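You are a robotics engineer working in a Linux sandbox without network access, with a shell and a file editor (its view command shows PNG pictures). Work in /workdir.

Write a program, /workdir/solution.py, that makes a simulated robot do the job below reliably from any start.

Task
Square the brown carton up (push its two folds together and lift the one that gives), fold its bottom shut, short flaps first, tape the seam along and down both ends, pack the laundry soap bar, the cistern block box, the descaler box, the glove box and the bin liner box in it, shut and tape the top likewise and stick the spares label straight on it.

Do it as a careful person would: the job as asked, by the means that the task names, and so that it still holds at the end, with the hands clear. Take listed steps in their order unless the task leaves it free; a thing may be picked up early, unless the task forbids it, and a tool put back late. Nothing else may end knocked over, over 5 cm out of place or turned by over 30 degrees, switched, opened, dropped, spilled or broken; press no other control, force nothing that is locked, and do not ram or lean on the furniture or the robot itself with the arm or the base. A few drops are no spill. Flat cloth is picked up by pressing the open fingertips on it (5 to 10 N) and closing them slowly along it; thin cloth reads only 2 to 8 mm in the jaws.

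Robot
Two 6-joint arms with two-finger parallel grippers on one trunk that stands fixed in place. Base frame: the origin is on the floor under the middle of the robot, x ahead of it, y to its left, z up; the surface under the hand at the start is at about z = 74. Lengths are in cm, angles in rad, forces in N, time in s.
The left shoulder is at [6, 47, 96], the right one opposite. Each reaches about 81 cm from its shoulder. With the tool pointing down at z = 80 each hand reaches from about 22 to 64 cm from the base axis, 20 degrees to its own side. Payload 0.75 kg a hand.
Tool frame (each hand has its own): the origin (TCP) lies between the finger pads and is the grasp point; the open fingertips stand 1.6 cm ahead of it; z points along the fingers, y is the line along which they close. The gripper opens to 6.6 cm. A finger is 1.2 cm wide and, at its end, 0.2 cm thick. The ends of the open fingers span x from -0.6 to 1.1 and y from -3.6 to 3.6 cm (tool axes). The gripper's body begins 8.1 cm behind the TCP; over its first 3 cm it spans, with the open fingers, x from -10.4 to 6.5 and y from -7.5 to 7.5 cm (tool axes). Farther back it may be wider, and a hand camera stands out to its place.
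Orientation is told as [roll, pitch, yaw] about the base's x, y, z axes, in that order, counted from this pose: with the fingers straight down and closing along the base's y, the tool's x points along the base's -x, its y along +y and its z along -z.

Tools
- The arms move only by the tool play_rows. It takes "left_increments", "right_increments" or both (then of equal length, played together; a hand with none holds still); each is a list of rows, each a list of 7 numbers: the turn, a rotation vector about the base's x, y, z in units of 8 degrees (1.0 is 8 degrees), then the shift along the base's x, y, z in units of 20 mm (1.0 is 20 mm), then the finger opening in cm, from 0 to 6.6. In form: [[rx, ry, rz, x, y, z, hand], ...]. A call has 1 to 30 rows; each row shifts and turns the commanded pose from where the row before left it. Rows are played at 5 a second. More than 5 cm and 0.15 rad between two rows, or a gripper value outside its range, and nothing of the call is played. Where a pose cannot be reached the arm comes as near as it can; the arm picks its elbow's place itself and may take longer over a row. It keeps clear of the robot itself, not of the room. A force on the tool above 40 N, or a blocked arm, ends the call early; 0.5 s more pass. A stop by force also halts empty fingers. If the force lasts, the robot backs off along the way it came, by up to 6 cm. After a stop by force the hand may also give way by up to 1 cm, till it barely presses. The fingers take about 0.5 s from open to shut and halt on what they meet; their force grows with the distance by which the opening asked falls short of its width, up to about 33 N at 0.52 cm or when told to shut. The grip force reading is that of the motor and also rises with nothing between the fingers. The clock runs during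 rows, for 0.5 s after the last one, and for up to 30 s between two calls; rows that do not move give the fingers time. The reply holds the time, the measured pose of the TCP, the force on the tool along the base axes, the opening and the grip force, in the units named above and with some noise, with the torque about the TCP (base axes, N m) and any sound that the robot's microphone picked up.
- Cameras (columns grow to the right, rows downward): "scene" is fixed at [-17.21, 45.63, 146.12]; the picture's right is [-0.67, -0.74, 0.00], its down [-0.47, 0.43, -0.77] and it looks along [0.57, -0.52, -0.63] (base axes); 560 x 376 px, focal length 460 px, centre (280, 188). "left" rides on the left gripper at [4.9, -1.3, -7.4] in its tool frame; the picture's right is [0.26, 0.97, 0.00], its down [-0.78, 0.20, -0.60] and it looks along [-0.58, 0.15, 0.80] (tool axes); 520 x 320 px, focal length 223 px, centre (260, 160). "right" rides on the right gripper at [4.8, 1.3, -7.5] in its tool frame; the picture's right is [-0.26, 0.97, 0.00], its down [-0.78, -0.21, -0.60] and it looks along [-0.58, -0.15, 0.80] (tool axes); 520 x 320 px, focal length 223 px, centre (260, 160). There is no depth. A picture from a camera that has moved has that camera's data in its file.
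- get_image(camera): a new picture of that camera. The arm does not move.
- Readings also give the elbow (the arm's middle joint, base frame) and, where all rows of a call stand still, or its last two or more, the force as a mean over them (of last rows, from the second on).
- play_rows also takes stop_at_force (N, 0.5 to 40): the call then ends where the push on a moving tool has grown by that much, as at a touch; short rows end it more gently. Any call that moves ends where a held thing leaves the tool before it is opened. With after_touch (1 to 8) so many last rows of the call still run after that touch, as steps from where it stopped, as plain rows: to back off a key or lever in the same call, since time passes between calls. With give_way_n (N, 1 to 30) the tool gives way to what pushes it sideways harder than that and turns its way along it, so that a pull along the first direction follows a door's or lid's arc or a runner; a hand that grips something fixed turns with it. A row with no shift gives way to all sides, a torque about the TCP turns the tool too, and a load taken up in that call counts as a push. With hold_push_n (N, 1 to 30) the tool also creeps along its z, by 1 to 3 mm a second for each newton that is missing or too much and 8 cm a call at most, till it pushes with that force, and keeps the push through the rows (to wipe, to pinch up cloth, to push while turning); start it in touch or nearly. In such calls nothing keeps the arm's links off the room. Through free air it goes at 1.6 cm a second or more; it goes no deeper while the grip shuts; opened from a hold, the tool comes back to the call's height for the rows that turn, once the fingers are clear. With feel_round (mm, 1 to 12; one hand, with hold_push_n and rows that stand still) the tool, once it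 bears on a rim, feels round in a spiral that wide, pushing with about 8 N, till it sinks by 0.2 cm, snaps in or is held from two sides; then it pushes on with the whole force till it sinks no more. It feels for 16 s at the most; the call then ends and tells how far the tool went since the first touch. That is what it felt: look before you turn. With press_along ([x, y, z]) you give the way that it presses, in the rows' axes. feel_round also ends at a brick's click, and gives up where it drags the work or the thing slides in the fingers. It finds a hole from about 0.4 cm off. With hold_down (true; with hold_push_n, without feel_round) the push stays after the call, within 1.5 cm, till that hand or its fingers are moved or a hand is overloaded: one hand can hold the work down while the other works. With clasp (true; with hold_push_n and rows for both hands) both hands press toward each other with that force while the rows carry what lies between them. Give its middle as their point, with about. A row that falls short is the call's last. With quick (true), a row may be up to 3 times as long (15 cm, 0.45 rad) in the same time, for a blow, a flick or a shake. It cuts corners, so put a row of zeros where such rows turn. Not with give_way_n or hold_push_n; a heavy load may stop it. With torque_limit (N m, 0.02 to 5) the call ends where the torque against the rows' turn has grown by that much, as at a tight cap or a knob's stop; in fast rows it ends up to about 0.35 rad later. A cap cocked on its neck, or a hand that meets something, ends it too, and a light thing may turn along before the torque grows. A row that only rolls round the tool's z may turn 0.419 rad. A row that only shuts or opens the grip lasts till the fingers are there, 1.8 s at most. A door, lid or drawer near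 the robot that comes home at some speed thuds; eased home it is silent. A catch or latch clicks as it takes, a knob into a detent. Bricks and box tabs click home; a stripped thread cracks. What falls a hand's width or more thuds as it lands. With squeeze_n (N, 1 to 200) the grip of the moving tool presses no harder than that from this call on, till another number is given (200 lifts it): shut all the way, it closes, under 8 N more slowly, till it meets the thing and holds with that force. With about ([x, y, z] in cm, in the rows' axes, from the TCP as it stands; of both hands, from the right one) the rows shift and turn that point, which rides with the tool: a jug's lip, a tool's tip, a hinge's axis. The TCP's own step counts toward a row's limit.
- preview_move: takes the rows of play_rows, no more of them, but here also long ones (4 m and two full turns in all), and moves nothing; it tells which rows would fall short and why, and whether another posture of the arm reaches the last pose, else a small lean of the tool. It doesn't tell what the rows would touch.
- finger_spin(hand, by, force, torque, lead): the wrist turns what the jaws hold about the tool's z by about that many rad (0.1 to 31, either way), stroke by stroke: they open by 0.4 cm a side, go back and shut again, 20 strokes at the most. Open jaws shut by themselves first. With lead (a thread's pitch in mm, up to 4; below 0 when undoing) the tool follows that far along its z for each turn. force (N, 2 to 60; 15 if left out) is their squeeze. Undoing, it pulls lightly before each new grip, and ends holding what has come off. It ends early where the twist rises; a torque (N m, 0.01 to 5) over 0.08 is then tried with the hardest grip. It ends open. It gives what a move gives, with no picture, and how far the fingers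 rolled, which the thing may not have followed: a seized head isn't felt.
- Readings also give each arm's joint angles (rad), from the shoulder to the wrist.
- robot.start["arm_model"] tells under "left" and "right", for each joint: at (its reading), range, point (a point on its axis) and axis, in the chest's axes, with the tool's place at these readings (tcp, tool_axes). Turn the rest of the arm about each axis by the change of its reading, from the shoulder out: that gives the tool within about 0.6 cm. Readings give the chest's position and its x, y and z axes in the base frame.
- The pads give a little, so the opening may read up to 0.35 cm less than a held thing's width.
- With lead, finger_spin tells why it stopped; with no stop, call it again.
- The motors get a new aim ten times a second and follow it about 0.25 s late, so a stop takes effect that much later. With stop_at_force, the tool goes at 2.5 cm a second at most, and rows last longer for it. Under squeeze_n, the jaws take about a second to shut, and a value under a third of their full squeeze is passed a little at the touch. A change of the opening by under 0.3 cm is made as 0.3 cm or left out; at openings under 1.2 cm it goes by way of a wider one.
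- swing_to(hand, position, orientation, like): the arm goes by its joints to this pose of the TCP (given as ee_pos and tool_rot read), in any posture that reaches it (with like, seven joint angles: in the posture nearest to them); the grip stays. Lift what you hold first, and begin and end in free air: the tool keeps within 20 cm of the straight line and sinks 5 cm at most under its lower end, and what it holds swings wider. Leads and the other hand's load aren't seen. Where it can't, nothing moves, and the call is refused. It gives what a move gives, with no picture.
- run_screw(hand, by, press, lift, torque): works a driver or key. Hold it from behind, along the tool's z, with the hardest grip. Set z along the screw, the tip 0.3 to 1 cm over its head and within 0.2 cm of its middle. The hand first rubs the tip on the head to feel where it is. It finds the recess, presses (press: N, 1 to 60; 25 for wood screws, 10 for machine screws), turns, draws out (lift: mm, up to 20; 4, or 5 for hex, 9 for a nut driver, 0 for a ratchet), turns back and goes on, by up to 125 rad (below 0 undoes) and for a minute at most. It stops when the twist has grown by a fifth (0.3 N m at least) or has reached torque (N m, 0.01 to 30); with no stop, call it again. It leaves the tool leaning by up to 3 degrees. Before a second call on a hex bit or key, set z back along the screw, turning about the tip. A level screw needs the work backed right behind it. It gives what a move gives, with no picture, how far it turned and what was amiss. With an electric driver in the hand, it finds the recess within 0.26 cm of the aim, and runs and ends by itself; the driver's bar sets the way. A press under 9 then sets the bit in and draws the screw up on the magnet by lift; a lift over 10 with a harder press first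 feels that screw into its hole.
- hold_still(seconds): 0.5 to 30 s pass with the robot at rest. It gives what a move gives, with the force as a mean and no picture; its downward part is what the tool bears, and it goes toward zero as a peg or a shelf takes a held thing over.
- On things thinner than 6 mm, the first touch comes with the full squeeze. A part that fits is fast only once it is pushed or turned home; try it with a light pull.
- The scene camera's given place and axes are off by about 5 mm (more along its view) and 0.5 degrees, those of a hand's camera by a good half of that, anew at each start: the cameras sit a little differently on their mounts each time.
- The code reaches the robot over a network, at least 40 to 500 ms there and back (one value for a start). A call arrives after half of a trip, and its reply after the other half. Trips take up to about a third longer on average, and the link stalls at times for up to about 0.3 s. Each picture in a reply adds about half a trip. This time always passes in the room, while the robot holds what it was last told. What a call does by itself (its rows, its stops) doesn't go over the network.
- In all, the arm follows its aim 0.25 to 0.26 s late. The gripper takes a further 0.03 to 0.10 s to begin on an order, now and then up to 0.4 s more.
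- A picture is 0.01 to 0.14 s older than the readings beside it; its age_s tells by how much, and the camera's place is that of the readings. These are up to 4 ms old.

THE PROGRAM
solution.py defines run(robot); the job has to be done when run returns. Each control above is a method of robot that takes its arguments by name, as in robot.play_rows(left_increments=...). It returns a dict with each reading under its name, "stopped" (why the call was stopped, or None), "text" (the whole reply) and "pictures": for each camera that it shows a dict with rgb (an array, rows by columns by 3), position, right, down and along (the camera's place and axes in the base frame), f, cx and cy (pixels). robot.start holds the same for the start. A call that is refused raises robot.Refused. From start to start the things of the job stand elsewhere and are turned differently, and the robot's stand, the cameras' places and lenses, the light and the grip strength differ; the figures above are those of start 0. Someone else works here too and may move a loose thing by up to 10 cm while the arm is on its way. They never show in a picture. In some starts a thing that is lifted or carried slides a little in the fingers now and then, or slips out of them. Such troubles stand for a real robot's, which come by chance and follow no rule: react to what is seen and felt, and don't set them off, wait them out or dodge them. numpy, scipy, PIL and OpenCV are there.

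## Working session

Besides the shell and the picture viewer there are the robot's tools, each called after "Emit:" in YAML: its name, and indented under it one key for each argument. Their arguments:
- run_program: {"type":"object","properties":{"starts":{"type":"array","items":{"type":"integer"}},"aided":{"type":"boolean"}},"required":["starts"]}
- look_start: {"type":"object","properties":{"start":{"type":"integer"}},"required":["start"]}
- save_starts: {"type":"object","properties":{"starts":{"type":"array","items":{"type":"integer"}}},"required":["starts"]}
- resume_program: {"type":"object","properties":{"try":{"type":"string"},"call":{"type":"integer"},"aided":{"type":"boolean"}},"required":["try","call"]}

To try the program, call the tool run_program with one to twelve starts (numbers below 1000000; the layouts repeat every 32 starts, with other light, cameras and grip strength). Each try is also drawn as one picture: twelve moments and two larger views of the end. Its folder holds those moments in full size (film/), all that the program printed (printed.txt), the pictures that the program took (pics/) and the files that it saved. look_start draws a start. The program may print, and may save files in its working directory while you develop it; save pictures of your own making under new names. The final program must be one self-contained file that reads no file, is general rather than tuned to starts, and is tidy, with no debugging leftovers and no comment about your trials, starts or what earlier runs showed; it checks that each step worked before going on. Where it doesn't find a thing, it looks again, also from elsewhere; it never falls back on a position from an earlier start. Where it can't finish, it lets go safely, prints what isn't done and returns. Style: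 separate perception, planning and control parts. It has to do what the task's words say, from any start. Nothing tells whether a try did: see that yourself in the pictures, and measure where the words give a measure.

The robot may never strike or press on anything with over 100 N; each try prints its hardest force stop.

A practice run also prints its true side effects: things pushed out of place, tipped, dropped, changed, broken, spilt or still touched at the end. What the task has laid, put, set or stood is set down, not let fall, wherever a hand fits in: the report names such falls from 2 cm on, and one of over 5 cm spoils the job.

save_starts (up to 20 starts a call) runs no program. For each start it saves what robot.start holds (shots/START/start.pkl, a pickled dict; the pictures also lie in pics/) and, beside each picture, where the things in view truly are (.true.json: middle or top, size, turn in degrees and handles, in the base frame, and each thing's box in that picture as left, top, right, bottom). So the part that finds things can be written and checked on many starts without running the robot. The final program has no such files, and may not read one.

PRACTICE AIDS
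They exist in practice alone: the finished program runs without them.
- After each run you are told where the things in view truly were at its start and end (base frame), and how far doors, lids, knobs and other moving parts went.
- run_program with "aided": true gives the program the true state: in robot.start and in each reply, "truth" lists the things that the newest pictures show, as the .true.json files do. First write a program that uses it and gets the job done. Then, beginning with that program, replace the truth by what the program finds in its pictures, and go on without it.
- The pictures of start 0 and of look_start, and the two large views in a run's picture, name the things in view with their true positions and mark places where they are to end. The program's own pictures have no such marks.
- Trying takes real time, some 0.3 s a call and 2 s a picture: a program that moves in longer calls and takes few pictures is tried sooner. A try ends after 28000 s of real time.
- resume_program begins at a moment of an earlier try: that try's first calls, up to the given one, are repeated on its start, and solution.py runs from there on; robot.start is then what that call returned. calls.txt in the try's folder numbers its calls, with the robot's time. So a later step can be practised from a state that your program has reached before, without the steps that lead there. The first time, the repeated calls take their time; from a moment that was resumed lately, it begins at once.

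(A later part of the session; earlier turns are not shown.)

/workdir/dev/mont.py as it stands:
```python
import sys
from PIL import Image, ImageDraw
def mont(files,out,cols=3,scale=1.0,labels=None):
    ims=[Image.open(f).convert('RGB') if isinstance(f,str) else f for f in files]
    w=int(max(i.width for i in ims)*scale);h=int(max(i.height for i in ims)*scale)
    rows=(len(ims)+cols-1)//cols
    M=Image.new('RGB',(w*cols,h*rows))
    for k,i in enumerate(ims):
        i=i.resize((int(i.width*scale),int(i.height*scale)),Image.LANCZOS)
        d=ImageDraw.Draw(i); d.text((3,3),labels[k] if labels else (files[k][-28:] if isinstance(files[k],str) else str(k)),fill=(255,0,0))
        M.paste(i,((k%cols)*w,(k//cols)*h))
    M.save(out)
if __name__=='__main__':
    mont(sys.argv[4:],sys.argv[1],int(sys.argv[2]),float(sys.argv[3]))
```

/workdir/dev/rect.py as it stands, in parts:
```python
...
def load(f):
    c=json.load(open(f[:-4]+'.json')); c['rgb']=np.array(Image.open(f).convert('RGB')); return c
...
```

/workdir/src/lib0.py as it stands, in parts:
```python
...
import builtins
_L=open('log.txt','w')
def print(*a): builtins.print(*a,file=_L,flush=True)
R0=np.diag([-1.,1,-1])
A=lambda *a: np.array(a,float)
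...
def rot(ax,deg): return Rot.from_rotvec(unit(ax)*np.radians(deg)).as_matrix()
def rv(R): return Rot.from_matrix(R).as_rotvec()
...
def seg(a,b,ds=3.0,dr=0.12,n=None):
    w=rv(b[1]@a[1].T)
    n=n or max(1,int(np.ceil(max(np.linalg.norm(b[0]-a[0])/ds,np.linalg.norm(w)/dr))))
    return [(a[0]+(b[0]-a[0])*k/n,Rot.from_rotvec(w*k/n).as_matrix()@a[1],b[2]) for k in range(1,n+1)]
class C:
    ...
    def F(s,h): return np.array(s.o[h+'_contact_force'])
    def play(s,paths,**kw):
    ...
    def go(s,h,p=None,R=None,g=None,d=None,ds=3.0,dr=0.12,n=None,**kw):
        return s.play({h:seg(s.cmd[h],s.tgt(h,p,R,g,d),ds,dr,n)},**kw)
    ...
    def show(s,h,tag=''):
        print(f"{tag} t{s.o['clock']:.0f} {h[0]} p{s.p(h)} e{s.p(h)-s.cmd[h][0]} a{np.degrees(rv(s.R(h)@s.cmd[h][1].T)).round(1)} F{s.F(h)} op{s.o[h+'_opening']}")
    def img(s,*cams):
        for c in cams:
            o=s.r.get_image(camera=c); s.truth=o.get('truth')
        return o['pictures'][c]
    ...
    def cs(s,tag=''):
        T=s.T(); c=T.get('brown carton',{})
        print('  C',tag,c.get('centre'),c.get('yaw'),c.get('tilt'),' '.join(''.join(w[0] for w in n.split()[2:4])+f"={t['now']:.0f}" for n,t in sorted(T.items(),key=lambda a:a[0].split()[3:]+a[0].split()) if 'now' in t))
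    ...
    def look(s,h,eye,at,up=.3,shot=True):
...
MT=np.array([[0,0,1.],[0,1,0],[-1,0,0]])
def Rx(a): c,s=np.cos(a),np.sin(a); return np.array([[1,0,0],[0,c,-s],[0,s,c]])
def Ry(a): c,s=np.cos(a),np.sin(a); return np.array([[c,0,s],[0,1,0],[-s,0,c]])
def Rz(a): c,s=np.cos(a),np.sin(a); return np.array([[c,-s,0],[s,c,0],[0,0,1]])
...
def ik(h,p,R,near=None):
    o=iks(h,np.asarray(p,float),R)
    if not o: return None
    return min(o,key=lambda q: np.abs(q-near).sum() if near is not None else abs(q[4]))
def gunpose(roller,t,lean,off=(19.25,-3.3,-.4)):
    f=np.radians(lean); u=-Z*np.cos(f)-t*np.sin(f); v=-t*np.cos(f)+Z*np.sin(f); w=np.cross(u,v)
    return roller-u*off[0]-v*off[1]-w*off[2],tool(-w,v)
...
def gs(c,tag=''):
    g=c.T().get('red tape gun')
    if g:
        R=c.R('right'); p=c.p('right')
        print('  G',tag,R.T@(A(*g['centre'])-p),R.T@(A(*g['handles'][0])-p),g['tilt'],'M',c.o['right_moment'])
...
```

View /workdir/v/a.png

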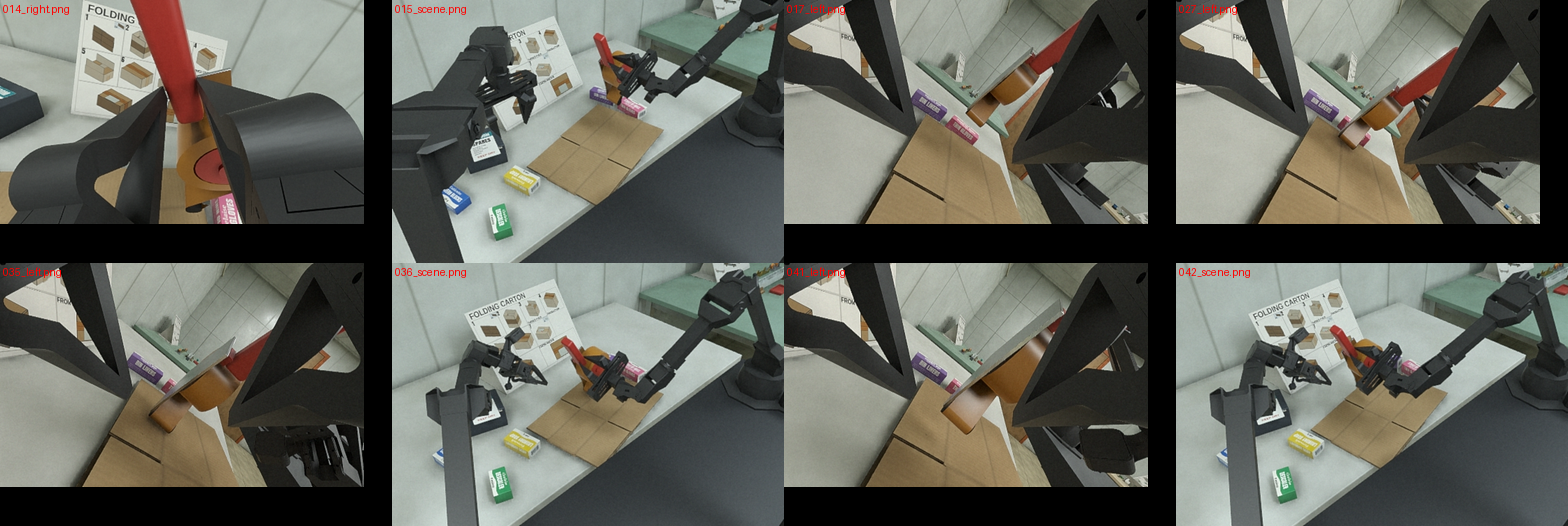

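```bash
cd /workdir; python3 dev/mont.py v/a.png 3 1.0 runs/003_start0/pics/{009,012,014}_right.png runs/005_start0/pics/{013,016,019}_right.png; grep -n "t[0-9]* r" runs/007_start0/log.txt | sed -n 4,14p | cut -c1-150; sed -n 14,28p runs/007_start0/calls.txt | tr '\n' ';'
```

```text
10:77.4 t21 r p[ 41.6  -19.38  94.94] e[ 0.   -0.15 -0.78] a[ 0.4  1.3 -0.1] F[0.5 0.4 0.2] op2.16
12:76.8 t22 r p[ 41.58 -19.41  94.44] e[-0.02 -0.18 -0.68] a[ 0.5  1.2 -0.1] F[ 0.9  1.4 -0.6] op2.16
14:76.4 t22 r p[ 41.57 -19.41  93.96] e[-0.03 -0.18 -0.76] a[ 0.2  1.2 -0.1] F[ 0.4 -0.8  0. ] op2.16
16:76.2 t23 r p[ 41.6  -19.42  93.88] e[ 0.   -0.19 -0.64] a[ 0.1  1.1 -0.2] F[0.1 0.4 0.7] op2.16
18:76.0 t24 r p[ 41.57 -19.39  93.83] e[-0.03 -0.16 -0.49] a[-0.2  0.8  0.1] F[-1.7 -1.9  3.2] op2.16
20:75.8 t25 r p[ 41.54 -19.37  93.8 ] e[-0.06 -0.14 -0.32] a[-0.4  0.6  0. ] F[ 0.1 -0.3  2.9] op2.16
22:-25 t26 r p[ 41.62 -18.75  93.6 ] e[ 0.02 -0.52 -0.52] a[-1.8  0.6 -0.2] F[-1.6 -5.8  4. ] op2.16
25:-23 t27 r p[ 41.65 -16.74  93.6 ] e[ 0.05 -0.51 -0.52] a[-1.9  0.4 -0.3] F[-2.6 -6.2  2.6] op2.16
28:-20 t29 r p[ 41.66 -13.84  93.59] e[ 0.06 -0.61 -0.53] a[-2.   0.3 -0.4] F[-1.6 -6.3  4.7] op2.16
31:-17 t31 r p[ 41.69 -10.88  93.59] e[ 0.09 -0.65 -0.53] a[-2.1  0.3 -0.4] F[-2.1 -7.5  3.5] op2.16
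34:-14 t32 r p[41.72 -7.86 93.54] e[ 0.12 -0.63 -0.58] a[-2.5  0.2 -0.4] F[-2.8 -6.6  3.5] op2.16
14 18.1 s get_image;15 19.1 s play_rows;16 19.9 s play_rows;17 20.7 s play_rows;18 21.5 s play_rows;19 22.2 s play_rows;20 23.0 s play_rows;21 23.8 s play_rows;22 24.6 s play_rows;23 24.7 s get_image;24 25.7 s play_rows;25 27.1 s play_rows;26 28.8 s play_rows;27 30.6 s play_rows;28 32.4 s play_rows;
```

View /workdir/v/a.png

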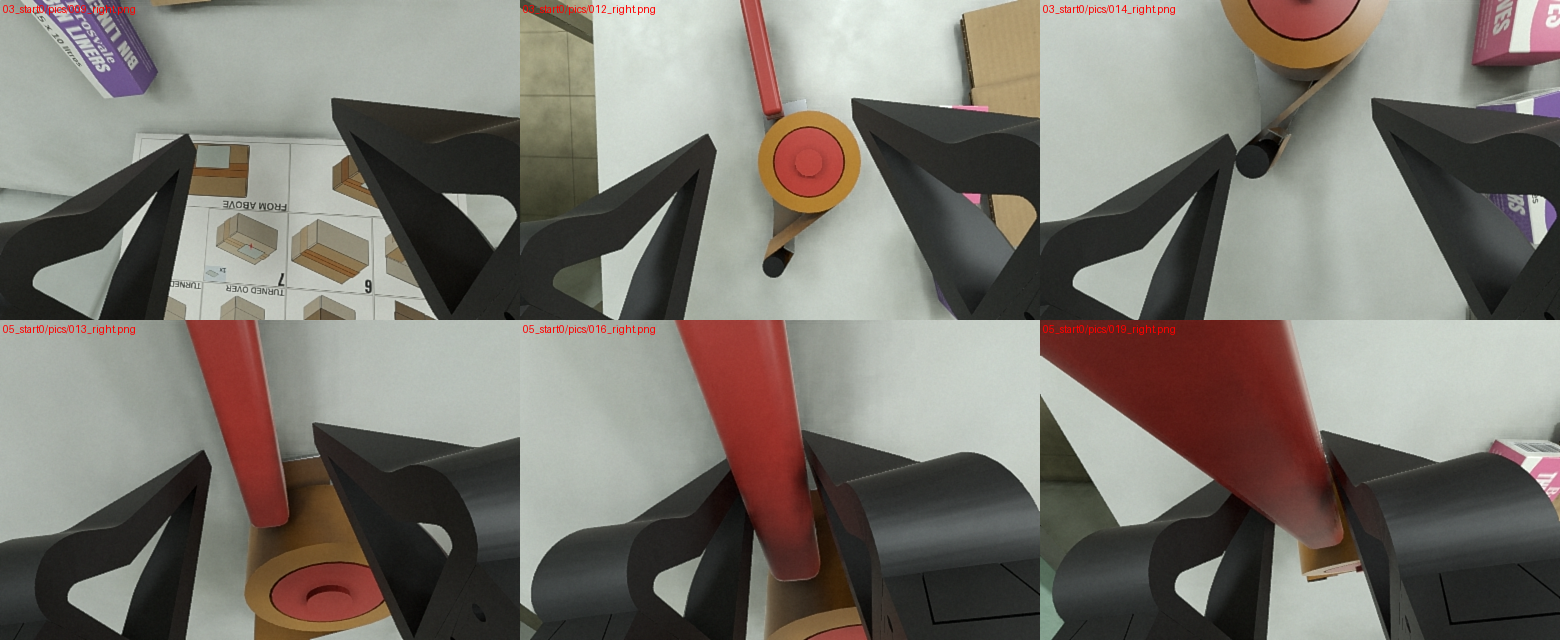

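```bash
cd /workdir; dev/b <<'E'
def run(robot):
    c=C(robot); h='right'; l='left'
    def G(y,z,lean):
        p,R=gunpose(A(41,y,z),Y,lean); W=rot(Y,-0); return p,R
    c.go(h,*G(-26,80,10)); gs(c)
    c.look('left',A(30,2,96),A(40,-22,76),up=.45)
    for lean,y0 in ((10,-28),(-35,-26)):
        c.go(h,*G(y0,79,lean))
        for z in [76,75,74]:
            c.go(h,*G(y0,z,lean),ds=.5); c.show(h,z); gs(c)
        c.img('left')
        for y in [2,5]:
            c.go(h,*G(y0+y,z,lean),ds=.5); c.show(h,y); gs(c); c.cs()
        for y,z in [(5,78),(7,81)]:
            c.go(h,*G(y0+y,z,lean),ds=.5); c.show(h,y); gs(c); c.cs()
        c.img('left','scene','right')
E
```

```text
(no output)
```

Emit:
resume_program:
  try: "007_start0"
  call: 14
  aided: true

```text
start 0: the program ran to its end; ended at 48 s after 27 calls; force stops 0; side effects: sp gun is still touched; picture: runs/024_start0/film.png
truly, at the start (base frame, cm): brown carton middle [37.3, -2.0, 74.2], turned -77.0 degrees; laundry soap bar middle [43.0, 17.2, 75.7], turned 16.0 degrees; brown carton inside top [32.7, -3.0, 82.8], turned -77.0 degrees; cistern block box middle [50.9, 35.1, 75.5], turned -167.0 degrees; descaler box middle [34.7, 29.3, 75.8], turned 161.0 degrees; glove box middle [46.1, -34.0, 75.9], turned 0.0 degrees; bin liner box middle [59.2, -32.0, 76.0], turned 16.0 degrees; spares label middle [57.9, 20.6, 81.5], turned -105.0 degrees; brown carton back wall middle [41.1, -18.5, 75.2], turned to 178.0 degrees (shut 90.0, open 0.0); brown carton back bottom flap middle [31.7, -20.7, 75.2], turned to 0.0 degrees (shut 90.0, open 0.0); brown carton back top flap middle [50.5, -16.4, 75.2], turned to 0.0 degrees (shut 90.0, open 0.0); brown carton front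 bottom flap middle [27.9, -4.1, 74.2], turned to 0.0 degrees (shut 90.0, open 0.0); brown carton left wall middle [36.5, 1.5, 74.9], turned to 2.0 degrees (shut 90.0, open 0.0); brown carton left bottom flap middle [27.5, -0.6, 74.9], turned to 0.0 degrees (shut 90.0, open 0.0); brown carton front top flap middle [46.7, 0.2, 74.2], turned to 0.0 degrees (shut 90.0, open 0.0); brown carton left top flap middle [45.5, 3.5, 74.9], turned to 0.0 degrees (shut 90.0, open 0.0)
truly, at the end (base frame, cm): brown carton middle [37.3, -2.0, 74.2], turned -77.0 degrees; laundry soap bar middle [43.0, 17.2, 75.7], turned 16.0 degrees; brown carton inside top [32.7, -3.0, 82.8], turned -77.0 degrees; cistern block box middle [50.9, 35.1, 75.5], turned -167.0 degrees; descaler box middle [34.7, 29.3, 75.8], turned 161.0 degrees; glove box middle [46.1, -34.0, 75.9], turned 0.0 degrees; bin liner box middle [59.2, -32.0, 76.0], turned 16.0 degrees; spares label middle [57.9, 20.6, 81.5], turned -105.0 degrees; red tape gun middle [45.2, -30.2, 90.3], turned 54.0 degrees; brown carton front bottom flap middle [27.9, -4.1, 74.2], turned to 0.0 degrees (shut 90.0, open 0.0); brown carton left bottom flap middle [27.5, -0.6, 74.9], turned to 0.0 degrees (shut 90.0, open 0.0); brown carton left wall middle [36.5, 1.5, 74.9], turned to 2.0 degrees (shut 90.0, open 0.0); brown carton back bottom flap middle [31.7, -20.7, 75.2], turned to 0.0 degrees (shut 90.0, open 0.0); brown carton back wall middle [41.1, -18.5, 75.2], turned to 178.0 degrees (shut 90.0, open 0.0); brown carton left top flap middle [45.5, 3.5, 74.9], turned to 0.0 degrees (shut 90.0, open 0.0); brown carton front top flap middle [46.7, 0.2, 74.2], turned to 0.0 degrees (shut 90.0, open 0.0)
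truly, parts that move: brown carton back wall turns from 90 (shut) to 0 (open) degrees: 178 at the start, 178 to 178 on the way, 178 at the end; brown carton back bottom flap turns from 90 (shut) to 0 (open) degrees: 0 at the start, 0 to 0 on the way, 0 at the end; brown carton back top flap turns from 90 (shut) to 0 (open) degrees: 0 at the start, 0 to 0.3 on the way, 0.3 at the end; brown carton front bottom flap turns from 90 (shut) to 0 (open) degrees: 0 at the start, 0 to 0 on the way, 0 at the end; brown carton left wall turns from 90 (shut) to 0 (open) degrees: 2 at the start, 2 to 2 on the way, 2 at the end; brown carton left bottom flap turns from 90 (shut) to 0 (open) degrees: 0 at the start, 0 to 0 on the way, 0 at the end; brown carton front top flap turns from 90 (shut) to 0 (open) degrees: 0 at the start, 0 to 0 on the way, 0 at the end; brown carton left top flap turns from 90 (shut) to 0 (open) degrees: 0 at the start, 0 to 0 on the way, 0 at the end
```

```bash
cd /workdir; dev/l 150; dev/v 4 0.7 -8:
```

```text
/workdir/runs/024_start0 41 47.7 s get_image
  G  [-3.92 -0.1   3.45] [ 5.29 -1.82  2.14] 96 M [0.14, 0.1, -0.15]
76 t24 r p[ 40.56 -27.82  95.69] e[-0.04  0.09  0.16] a[-0.5  0.1 -0.2] F[ 0.8  0.5 -0.6] op2.16
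  G  [-4.1  -0.29  3.45] [ 5.15 -1.92  2.22] 96 M [0.17, 0.41, -0.03]
75 t25 r p[ 40.55 -27.81  95.08] e[-0.05  0.1   0.55] a[-0.6 -0.5 -0.2] F[-1.8 -1.9  4.5] op2.16
  G  [-4.13 -0.28  3.42] [ 5.16 -2.    2.18] 97 M [0.06, 0.36, 0.0]
74 t26 r p[ 40.54 -27.74  94.97] e[-0.06  0.17  1.44] a[-0.9 -2.1 -0.1] F[-3.5 -3.5 14. ] op2.16
  G  [-4.11 -0.33  3.42] [ 5.22 -1.99  2.23] 98 M [-0.07, 0.1, -0.02]
2 t28 r p[ 40.66 -26.05  94.7 ] e[ 0.06 -0.14  1.17] a[-1.5 -2.  -0.4] F[-3.4 -4.   8.9] op2.2
  G  [-3.86 -0.25  3.71] [ 5.23 -1.96  1.88] 103 M [-0.05, -0.54, -0.09]
  C  [37.3, -2.0, 74.6] -77.0 2 bb=0 fb=0 lb=0 ft=0 lt=0 bw=178 lw=2
5 t29 r p[ 40.62 -23.25  94.11] e[ 0.02 -0.34  0.58] a[-1.3 -1.1 -0.6] F[-3.  -5.6  4.1] op2.16
  G  [-3.51 -0.28  4.32] [ 5.43 -1.83  1.25] 109 M [-0.01, -0.44, -0.11]
  C  [37.3, -2.0, 74.6] -77.0 2 bb=0 fb=-0 lb=0 bt=0 lt=0 bw=178 lw=2
5 t32 r p[ 40.59 -23.04  96.73] e[-0.01 -0.13 -0.8 ] a[-1.6  0.5 -0.4] F[  1.5   3.1 -11.8] op2.16
  G  [-3.43 -0.17  4.44] [ 5.45 -1.79  1.25] 108 M [0.1, -0.04, -0.01]
  C  [37.3, -2.0, 74.2] -77.0 0 bb=0 fb=0 lb=0 ft=0 lt=0 bw=178 lw=2
7 t34 r p[ 40.53 -21.17  99.37] e[-0.07 -0.26 -1.16] a[-1.9  0.7 -0.5] F[ -0.7   0.5 -11.8] op2.16
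  G  [-3.29  0.01  4.32] [ 5.61 -1.66  1.18] 108 M [0.11, -0.01, -0.07]
  C  [37.3, -2.0, 74.2] -77.0 0 bb=0 fb=0 lb=0 ft=0 lt=0 bw=178 lw=2
76 t38 r p[ 40.53 -39.7   90.8 ] e[-0.07  0.04  0.92] a[ 0.9 -0.7 -0.9] F[-3.   0.   6.4] op2.2
  G  [-5.39 -0.52  4.96] [ 3.32 -1.69  1.33] 111 M [0.2, -0.18, -0.01]
75 t39 r p[ 40.49 -39.6   90.03] e[-0.11  0.14  1.15] a[-0.1 -1.  -0.8] F[-4.7 -1.  12.1] op2.16
  G  [-4.72 -0.59  5.6 ] [ 3.36 -1.75  0.78] 118 M [0.09, -0.1, 0.03]
74 t40 r p[ 40.43 -39.46  88.79] e[-0.17  0.28  0.91] a[-0.6 -0.5 -0.5] F[-3.4 -1.1  9.8] op2.16
  G  [-3.8  -0.69  6.42] [ 3.23 -1.68  0.1 ] 127 M [0.06, -0.02, 0.17]
2 t41 r p[ 40.4  -38.1   88.54] e[-0.2  -0.36  0.66] a[-1.9 -0.  -1.4] F[-2.9 -3.6  2.7] op2.16
  G  [-3.42 -0.59  6.64] [ 3.15 -1.69 -0.19] 130 M [-0.12, -0.29, -0.02]
  C  [37.3, -2.0, 74.2] -77.0 0 bb=0 fb=0 lb=0 ft=0 lt=0 bw=178 lw=2
5 t43 r p[ 40.48 -35.22  88.3 ] e[-0.12 -0.48  0.42] a[-2.   0.1 -1.5] F[-2.2 -4.4  1. ] op2.16
  G  [-3.11 -0.6   6.67] [ 3.12 -1.8  -0.38] 131 M [-0.16, -0.25, -0.04]
  C  [37.3, -2.0, 74.2] -77.0 0 bb=0 fb=0 lb=0 ft=0 lt=0 bw=178 lw=2
5 t45 r p[ 40.57 -34.75  91.6 ] e[-0.03 -0.01 -0.28] a[-1.9  1.  -1. ] F[  3.8   0.9 -14.3] op2.16
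  G  [-5.07 -0.44  4.95] [ 3.55 -1.92  1.26] 109 M [-0.08, 0.01, 0.06]
  C  [37.3, -2.0, 74.2] -77.0 0 bb=0 fb=0 lb=0 ft=0 lt=0 bw=178 lw=2
7 t47 r p[ 40.35 -33.08  94.34] e[-0.25 -0.34 -0.54] a[-2.5  1.5 -1. ] F[ -1.1  -1.8 -12.8] op2.16
  G  [-4.89 -0.4   4.9 ] [ 3.75 -1.92  1.25] 109 M [-0.06, -0.06, 0.02]
  C  [37.3, -2.0, 74.2] -77.0 0 bb=0 fb=0 lb=0 ft=0 lt=0 bw=178 lw=2
/workdir/runs/024_start0 8
```

View /workdir/v/a.png

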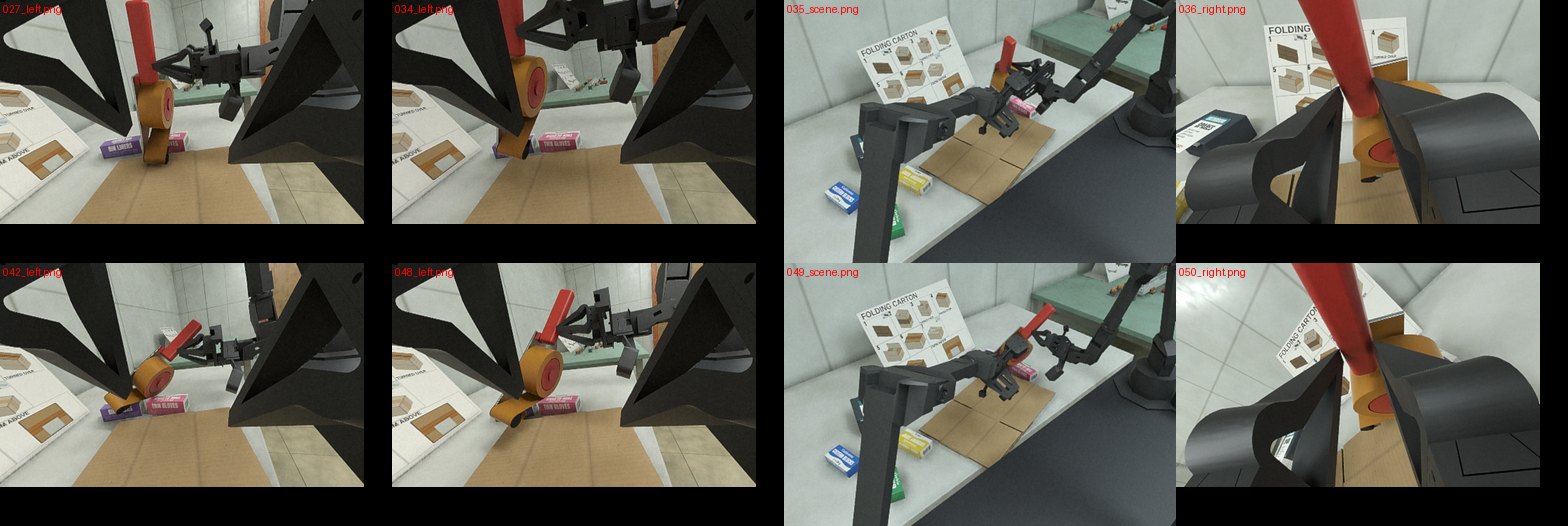

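```bash
cd /workdir; cat >> src/lib0.py <<'E'
def fk(h,q):
    sg=1 if h=='right' else -1; Q=Rz(sg*q[0]); fp=q[3]+q[1]-np.pi/2
    el=A(6,-47*sg,96)+Q@Ry(q[1]+.196)@A(0,0,30.58); w=el+Q@Ry(fp)@A(30,0,0)
    R=Q@Ry(fp)@Rx(sg*q[4])@Ry(q[5])@Rx(sg*q[6])@MT
    return w+20*R[:,2],R,el,w
E
dev/b <<'E'
def run(robot):
    c=C(robot); rng=np.random.default_rng(1); D=[]
    for h in c.cmd: print(fk(h,c.q(h))[0]-c.p(h), rv(fk(h,c.q(h))[1]@c.R(h).T))
    for i in range(45):
        P={}
        for h,sg in(('left',1),('right',-1)):
            while 1:
                if i%3==0: p=A(rng.uniform(28,48),sg*rng.uniform(16,45),rng.uniform(95,112)); R=rot(Z,rng.uniform(-40,40))@rot(X,-sg*rng.uniform(-10,70))@rot(Y,rng.uniform(-30,10))@R0
                else: p=c.cmd[h][0]+rng.normal(size=3)*(2 if i%3==1 else .6); R=Rot.from_rotvec(rng.normal(size=3)*.02).as_matrix()@c.cmd[h][1]
                s=seg(c.cmd[h],(p,R,3)); q=c.q(h); ok=True
                for t in s:
                    q2=ik(h,t[0],t[1],q)
                    if q2 is None or abs(q2-q).max()>.5 or q2[5]<.3 or q2[3]<.6: ok=False; break
                    q=q2
                if ok: break
            P[h]=s
        c.play(P)
        for h in P: D.append((h,c.cmd[h][0],c.cmd[h][1],c.p(h),c.R(h),c.q(h),c.F(h),c.o[h+'_moment'],P[h]))
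        if i%9==0:
            c.go('left',n=5); print(c.q('left')-D[-2][5],c.p('left')-D[-2][3])
    pickle.dump(D,open('arm.pkl','wb'))
E
```

```text
(no output)
```

Emit:
run_program:
  starts: [3,40]
  aided: true

```text
start 3: the program ran to its end; ended at 78 s after 50 calls; force stops 0; side effects: none; picture: runs/025_start3/film.png
truly, at the start (base frame, cm): brown carton middle [45.5, -3.1, 74.2], turned -87.0 degrees; laundry soap bar middle [38.6, 15.0, 75.7], turned -14.0 degrees; brown carton inside top [40.8, -3.3, 82.8], turned -87.0 degrees; cistern block box middle [38.2, 25.9, 75.5], turned -20.0 degrees; descaler box middle [39.4, 38.0, 75.8], turned 43.0 degrees; glove box middle [35.7, -36.7, 75.9], turned -23.0 degrees; bin liner box middle [59.1, -38.9, 76.0], turned -164.0 degrees; spares label middle [49.8, 27.4, 81.5], turned -84.0 degrees; brown carton left bottom flap middle [36.1, 0.0, 74.9], turned to 0.0 degrees (shut 90.0, open 0.0); brown carton left wall middle [45.3, 0.4, 74.9], turned to 2.0 degrees (shut 90.0, open 0.0); brown carton front bottom flap middle [35.9, -3.6, 74.2], turned to 0.0 degrees (shut 90.0, open 0.0); brown carton back bottom flap middle [36.7, -20.5, 75.2], turned to 0.0 degrees (shut 90.0, open 0.0); label feeder middle [52.4, 27.7, 77.7], turned -84.0 degrees; brown carton back wall middle [46.3, -20.0, 75.2], turned to 178.0 degrees (shut 90.0, open 0.0); brown carton left top flap middle [54.5, 0.9, 74.9], turned to 0.0 degrees (shut 90.0, open 0.0); brown carton right wall middle [46.5, -23.6, 74.5], turned to 2.0 degrees (shut 90.0, open 0.0)
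truly, at the end (base frame, cm): brown carton middle [45.5, -3.1, 74.2], turned -87.0 degrees; laundry soap bar middle [38.6, 15.0, 75.7], turned -14.0 degrees; cistern block box middle [38.2, 25.9, 75.5], turned -20.0 degrees; descaler box middle [39.4, 38.0, 75.8], turned 43.0 degrees; glove box middle [35.7, -36.7, 75.9], turned -23.0 degrees; bin liner box middle [59.1, -38.9, 76.0], turned -164.0 degrees; spares label middle [49.8, 27.4, 81.5], turned -84.0 degrees; brown carton right bottom flap middle [37.3, -24.0, 74.5], turned to -0.0 degrees (shut 90.0, open 0.0); brown carton back bottom flap middle [36.7, -20.5, 75.2], turned to 0.0 degrees (shut 90.0, open 0.0); brown carton right wall middle [46.5, -23.6, 74.5], turned to 2.0 degrees (shut 90.0, open 0.0); brown carton back wall middle [46.3, -20.0, 75.2], turned to 178.0 degrees (shut 90.0, open 0.0); label feeder middle [52.4, 27.7, 77.7], turned -84.0 degrees; red tape gun middle [49.0, -53.0, 76.9], turned -9.0 degrees; brown carton back top flap middle [56.0, -19.6, 75.2], turned to 0.0 degrees (shut 90.0, open 0.0); brown carton front bottom flap middle [35.9, -3.6, 74.2], turned to 0.0 degrees (shut 90.0, open 0.0); brown carton left bottom flap middle [36.1, 0.0, 74.9], turned to 0.0 degrees (shut 90.0, open 0.0)
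truly, parts that move: brown carton left bottom flap turns from 90 (shut) to 0 (open) degrees: 0 at the start, 0 to 0 on the way, 0 at the end; brown carton left wall turns from 90 (shut) to 0 (open) degrees: 2 at the start, 2 to 2 on the way, 2 at the end; brown carton front bottom flap turns from 90 (shut) to 0 (open) degrees: 0 at the start, 0 to 0 on the way, 0 at the end; brown carton back bottom flap turns from 90 (shut) to 0 (open) degrees: 0 at the start, 0 to 0 on the way, 0 at the end; brown carton back wall turns from 90 (shut) to 0 (open) degrees: 178 at the start, 178 to 178 on the way, 178 at the end; brown carton left top flap turns from 90 (shut) to 0 (open) degrees: 0 at the start, 0 to 0 on the way, 0 at the end; brown carton right wall turns from 90 (shut) to 0 (open) degrees: 2 at the start, 2 to 2 on the way, 2 at the end; brown carton back top flap turns from 90 (shut) to 0 (open) degrees: 0 at the start, 0 to 0 on the way, 0 at the end

start 40: the program ran to its end; ended at 73 s after 50 calls; force stops 0; side effects: none; picture: runs/025_start40/film.png
truly, at the start (base frame, cm): brown carton middle [30.9, -8.4, 74.2], turned -87.0 degrees; laundry soap bar middle [28.2, 11.0, 75.7], turned -3.0 degrees; brown carton inside top [26.2, -8.6, 82.8], turned -87.0 degrees; cistern block box middle [30.3, 23.2, 75.5], turned -144.0 degrees; descaler box middle [50.2, 34.2, 75.8], turned -35.0 degrees; glove box middle [35.3, -41.9, 75.9], turned 177.0 degrees; bin liner box middle [55.0, -29.4, 76.0], turned 117.0 degrees; spares label middle [52.1, 20.3, 81.5], turned -92.0 degrees; brown carton back top flap middle [41.4, -24.9, 75.2], turned to 0.0 degrees (shut 90.0, open 0.0); brown carton back wall middle [31.8, -25.4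, 75.2], turned to 178.0 degrees (shut 90.0, open 0.0); carton leaflet middle [74.7, -22.0, 87.3], turned -88.0 degrees; brown carton back bottom flap middle [22.2, -25.8, 75.2], turned to 0.0 degrees (shut 90.0, open 0.0); brown carton front top flap middle [40.6, -7.9, 74.2], turned to 0.0 degrees (shut 90.0, open 0.0); brown carton left wall middle [30.8, -4.9, 74.9], turned to 2.0 degrees (shut 90.0, open 0.0); brown carton left top flap middle [40.0, -4.4, 74.9], turned to 0.0 degrees (shut 90.0, open 0.0); label feeder middle [54.7, 20.2, 77.7], turned -92.0 degrees
truly, at the end (base frame, cm): brown carton middle [30.9, -8.4, 74.2], turned -87.0 degrees; laundry soap bar middle [28.2, 11.0, 75.7], turned -3.0 degrees; brown carton inside top [26.2, -8.6, 82.8], turned -87.0 degrees; cistern block box middle [30.3, 23.2, 75.5], turned -144.0 degrees; descaler box middle [50.2, 34.2, 75.8], turned -35.0 degrees; glove box middle [35.3, -41.9, 75.9], turned 177.0 degrees; bin liner box middle [55.0, -29.4, 76.0], turned 117.0 degrees; spares label middle [52.1, 20.3, 81.5], turned -92.0 degrees; brown carton back wall middle [31.8, -25.4, 75.2], turned to 178.0 degrees (shut 90.0, open 0.0); brown carton back top flap middle [41.4, -24.9, 75.2], turned to 0.0 degrees (shut 90.0, open 0.0); brown carton back bottom flap middle [22.2, -25.8, 75.2], turned to 0.0 degrees (shut 90.0, open 0.0); label feeder middle [54.7, 20.2, 77.7], turned -92.0 degrees; red tape gun middle [43.4, -58.8, 76.9], turned 4.0 degrees; brown carton front top flap middle [40.6, -7.9, 74.2], turned to 0.0 degrees (shut 90.0, open 0.0); brown carton front bottom flap middle [21.3, -8.9, 74.2], turned to 0.0 degrees (shut 90.0, open 0.0); brown carton left wall middle [30.8, -4.9, 74.9],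 turned to 2.0 degrees (shut 90.0, open 0.0)
truly, parts that move: brown carton back top flap turns from 90 (shut) to 0 (open) degrees: 0 at the start, 0 to 0 on the way, 0 at the end; brown carton back wall turns from 90 (shut) to 0 (open) degrees: 178 at the start, 178 to 178 on the way, 178 at the end; brown carton back bottom flap turns from 90 (shut) to 0 (open) degrees: 0 at the start, 0 to 0 on the way, 0 at the end; brown carton front top flap turns from 90 (shut) to 0 (open) degrees: 0 at the start, 0 to 0 on the way, 0 at the end; brown carton left wall turns from 90 (shut) to 0 (open) degrees: 2 at the start, 2 to 2 on the way, 2 at the end; brown carton left top flap turns from 90 (shut) to 0 (open) degrees: 0 at the start, 0 to 0 on the way, 0 at the end; brown carton front bottom flap turns from 90 (shut) to 0 (open) degrees: 0 at the start, 0 to 0 on the way, 0 at the end; brown carton left bottom flap turns from 90 (shut) to 0 (open) degrees: 0 at the start, 0 to 0 on the way, 0 at the end
```

```bash
cd /workdir; dev/l; cat > dev/armfit.py <<'E'
import sys,glob; exec(open('/workdir/src/lib0.py').read().replace("open('log.txt','w')","sys.stdout"))
import cv2
img=np.full((4*200,6*260,3),255,np.uint8); row=0
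for f in sorted(glob.glob('runs/*/arm.pkl')):
    D=pickle.load(open(f,'rb'))
    for h in('left','right'):
        E=[];DQ=[];prev=None
        for d in D:
            if d[0]!=h: continue
            qc=ik(h,d[1],d[2],d[5]); qm=ik(h,d[3],d[4],d[5]); 
            if prev is not None: E.append(np.degrees(qm-qc)); DQ.append(np.degrees(qc-prev))
            prev=qm
        E=np.array(E); DQ=np.array(DQ)
        for k,j in enumerate((0,1,3,4,5,6)):
            cv2.line(img,(k*260,row*200+100),(k*260+250,row*200+100),(200,200,200)); cv2.line(img,(k*260+125,row*200),(k*260+125,row*200+190),(200,200,200))
            for e,dq in zip(E[:,j],DQ[:,j]): cv2.circle(img,(int(k*260+125+30*np.arcsinh(dq)),int(row*200+100-40*e)),2,(0,0,200),-1)
        print(f,h,np.array([[np.median(E[DQ[:,j]*s>1.5,j]) for j in(0,1,3,4,5,6)] for s in(1,-1)]).tolist().__repr__()[:0],*[np.array([np.median(E[DQ[:,j]*s>1.5,j]) for j in(0,1,3,4,5,6)]) for s in(1,-1)]); row+=1
cv2.imwrite('v/a.png',img)
E
python3 dev/armfit.py
```

```text
/workdir/runs/025_start40 50 72.9 s play_rows
[-0.01 -0.01 -0.06] [ 0.  0. -0.]
[-0.04  0.02 -0.08] [0. 0. 0.]
[ 0.  0.  0.  0.  0. -0. -0.] [ 0.01 -0.03 -0.01]
[0. 0. 0. 0. 0. 0. 0.] [0. 0. 0.]
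[ 0. -0.  0.  0.  0.  0.  0.] [-0.01  0.    0.01]
[0. 0. 0. 0. 0. 0. 0.] [0. 0. 0.]
[ 0.  0.  0.  0. -0.  0. -0.] [-0.04  0.05 -0.04]
runs/025_start3/arm.pkl left  [-0.39 -0.68 -0.78  0.66  0.5  -0.41] [-0.12  0.45  0.18  1.03  0.88  0.5 ]
runs/025_start3/arm.pkl right  [-0.53 -0.31 -0.65  0.34 -0.04 -0.37] [0.13 0.11 0.34 1.16 0.61 0.76]
runs/025_start40/arm.pkl left  [-0.42 -0.68 -0.31  0.51  0.21 -0.62] [-0.27  0.55  0.63  0.99  0.09  0.36]
runs/025_start40/arm.pkl right  [ 0.01 -0.59 -0.62 -0.43 -0.31  0.1 ] [0.33 0.19 0.27 0.43 0.46 1.37]
```

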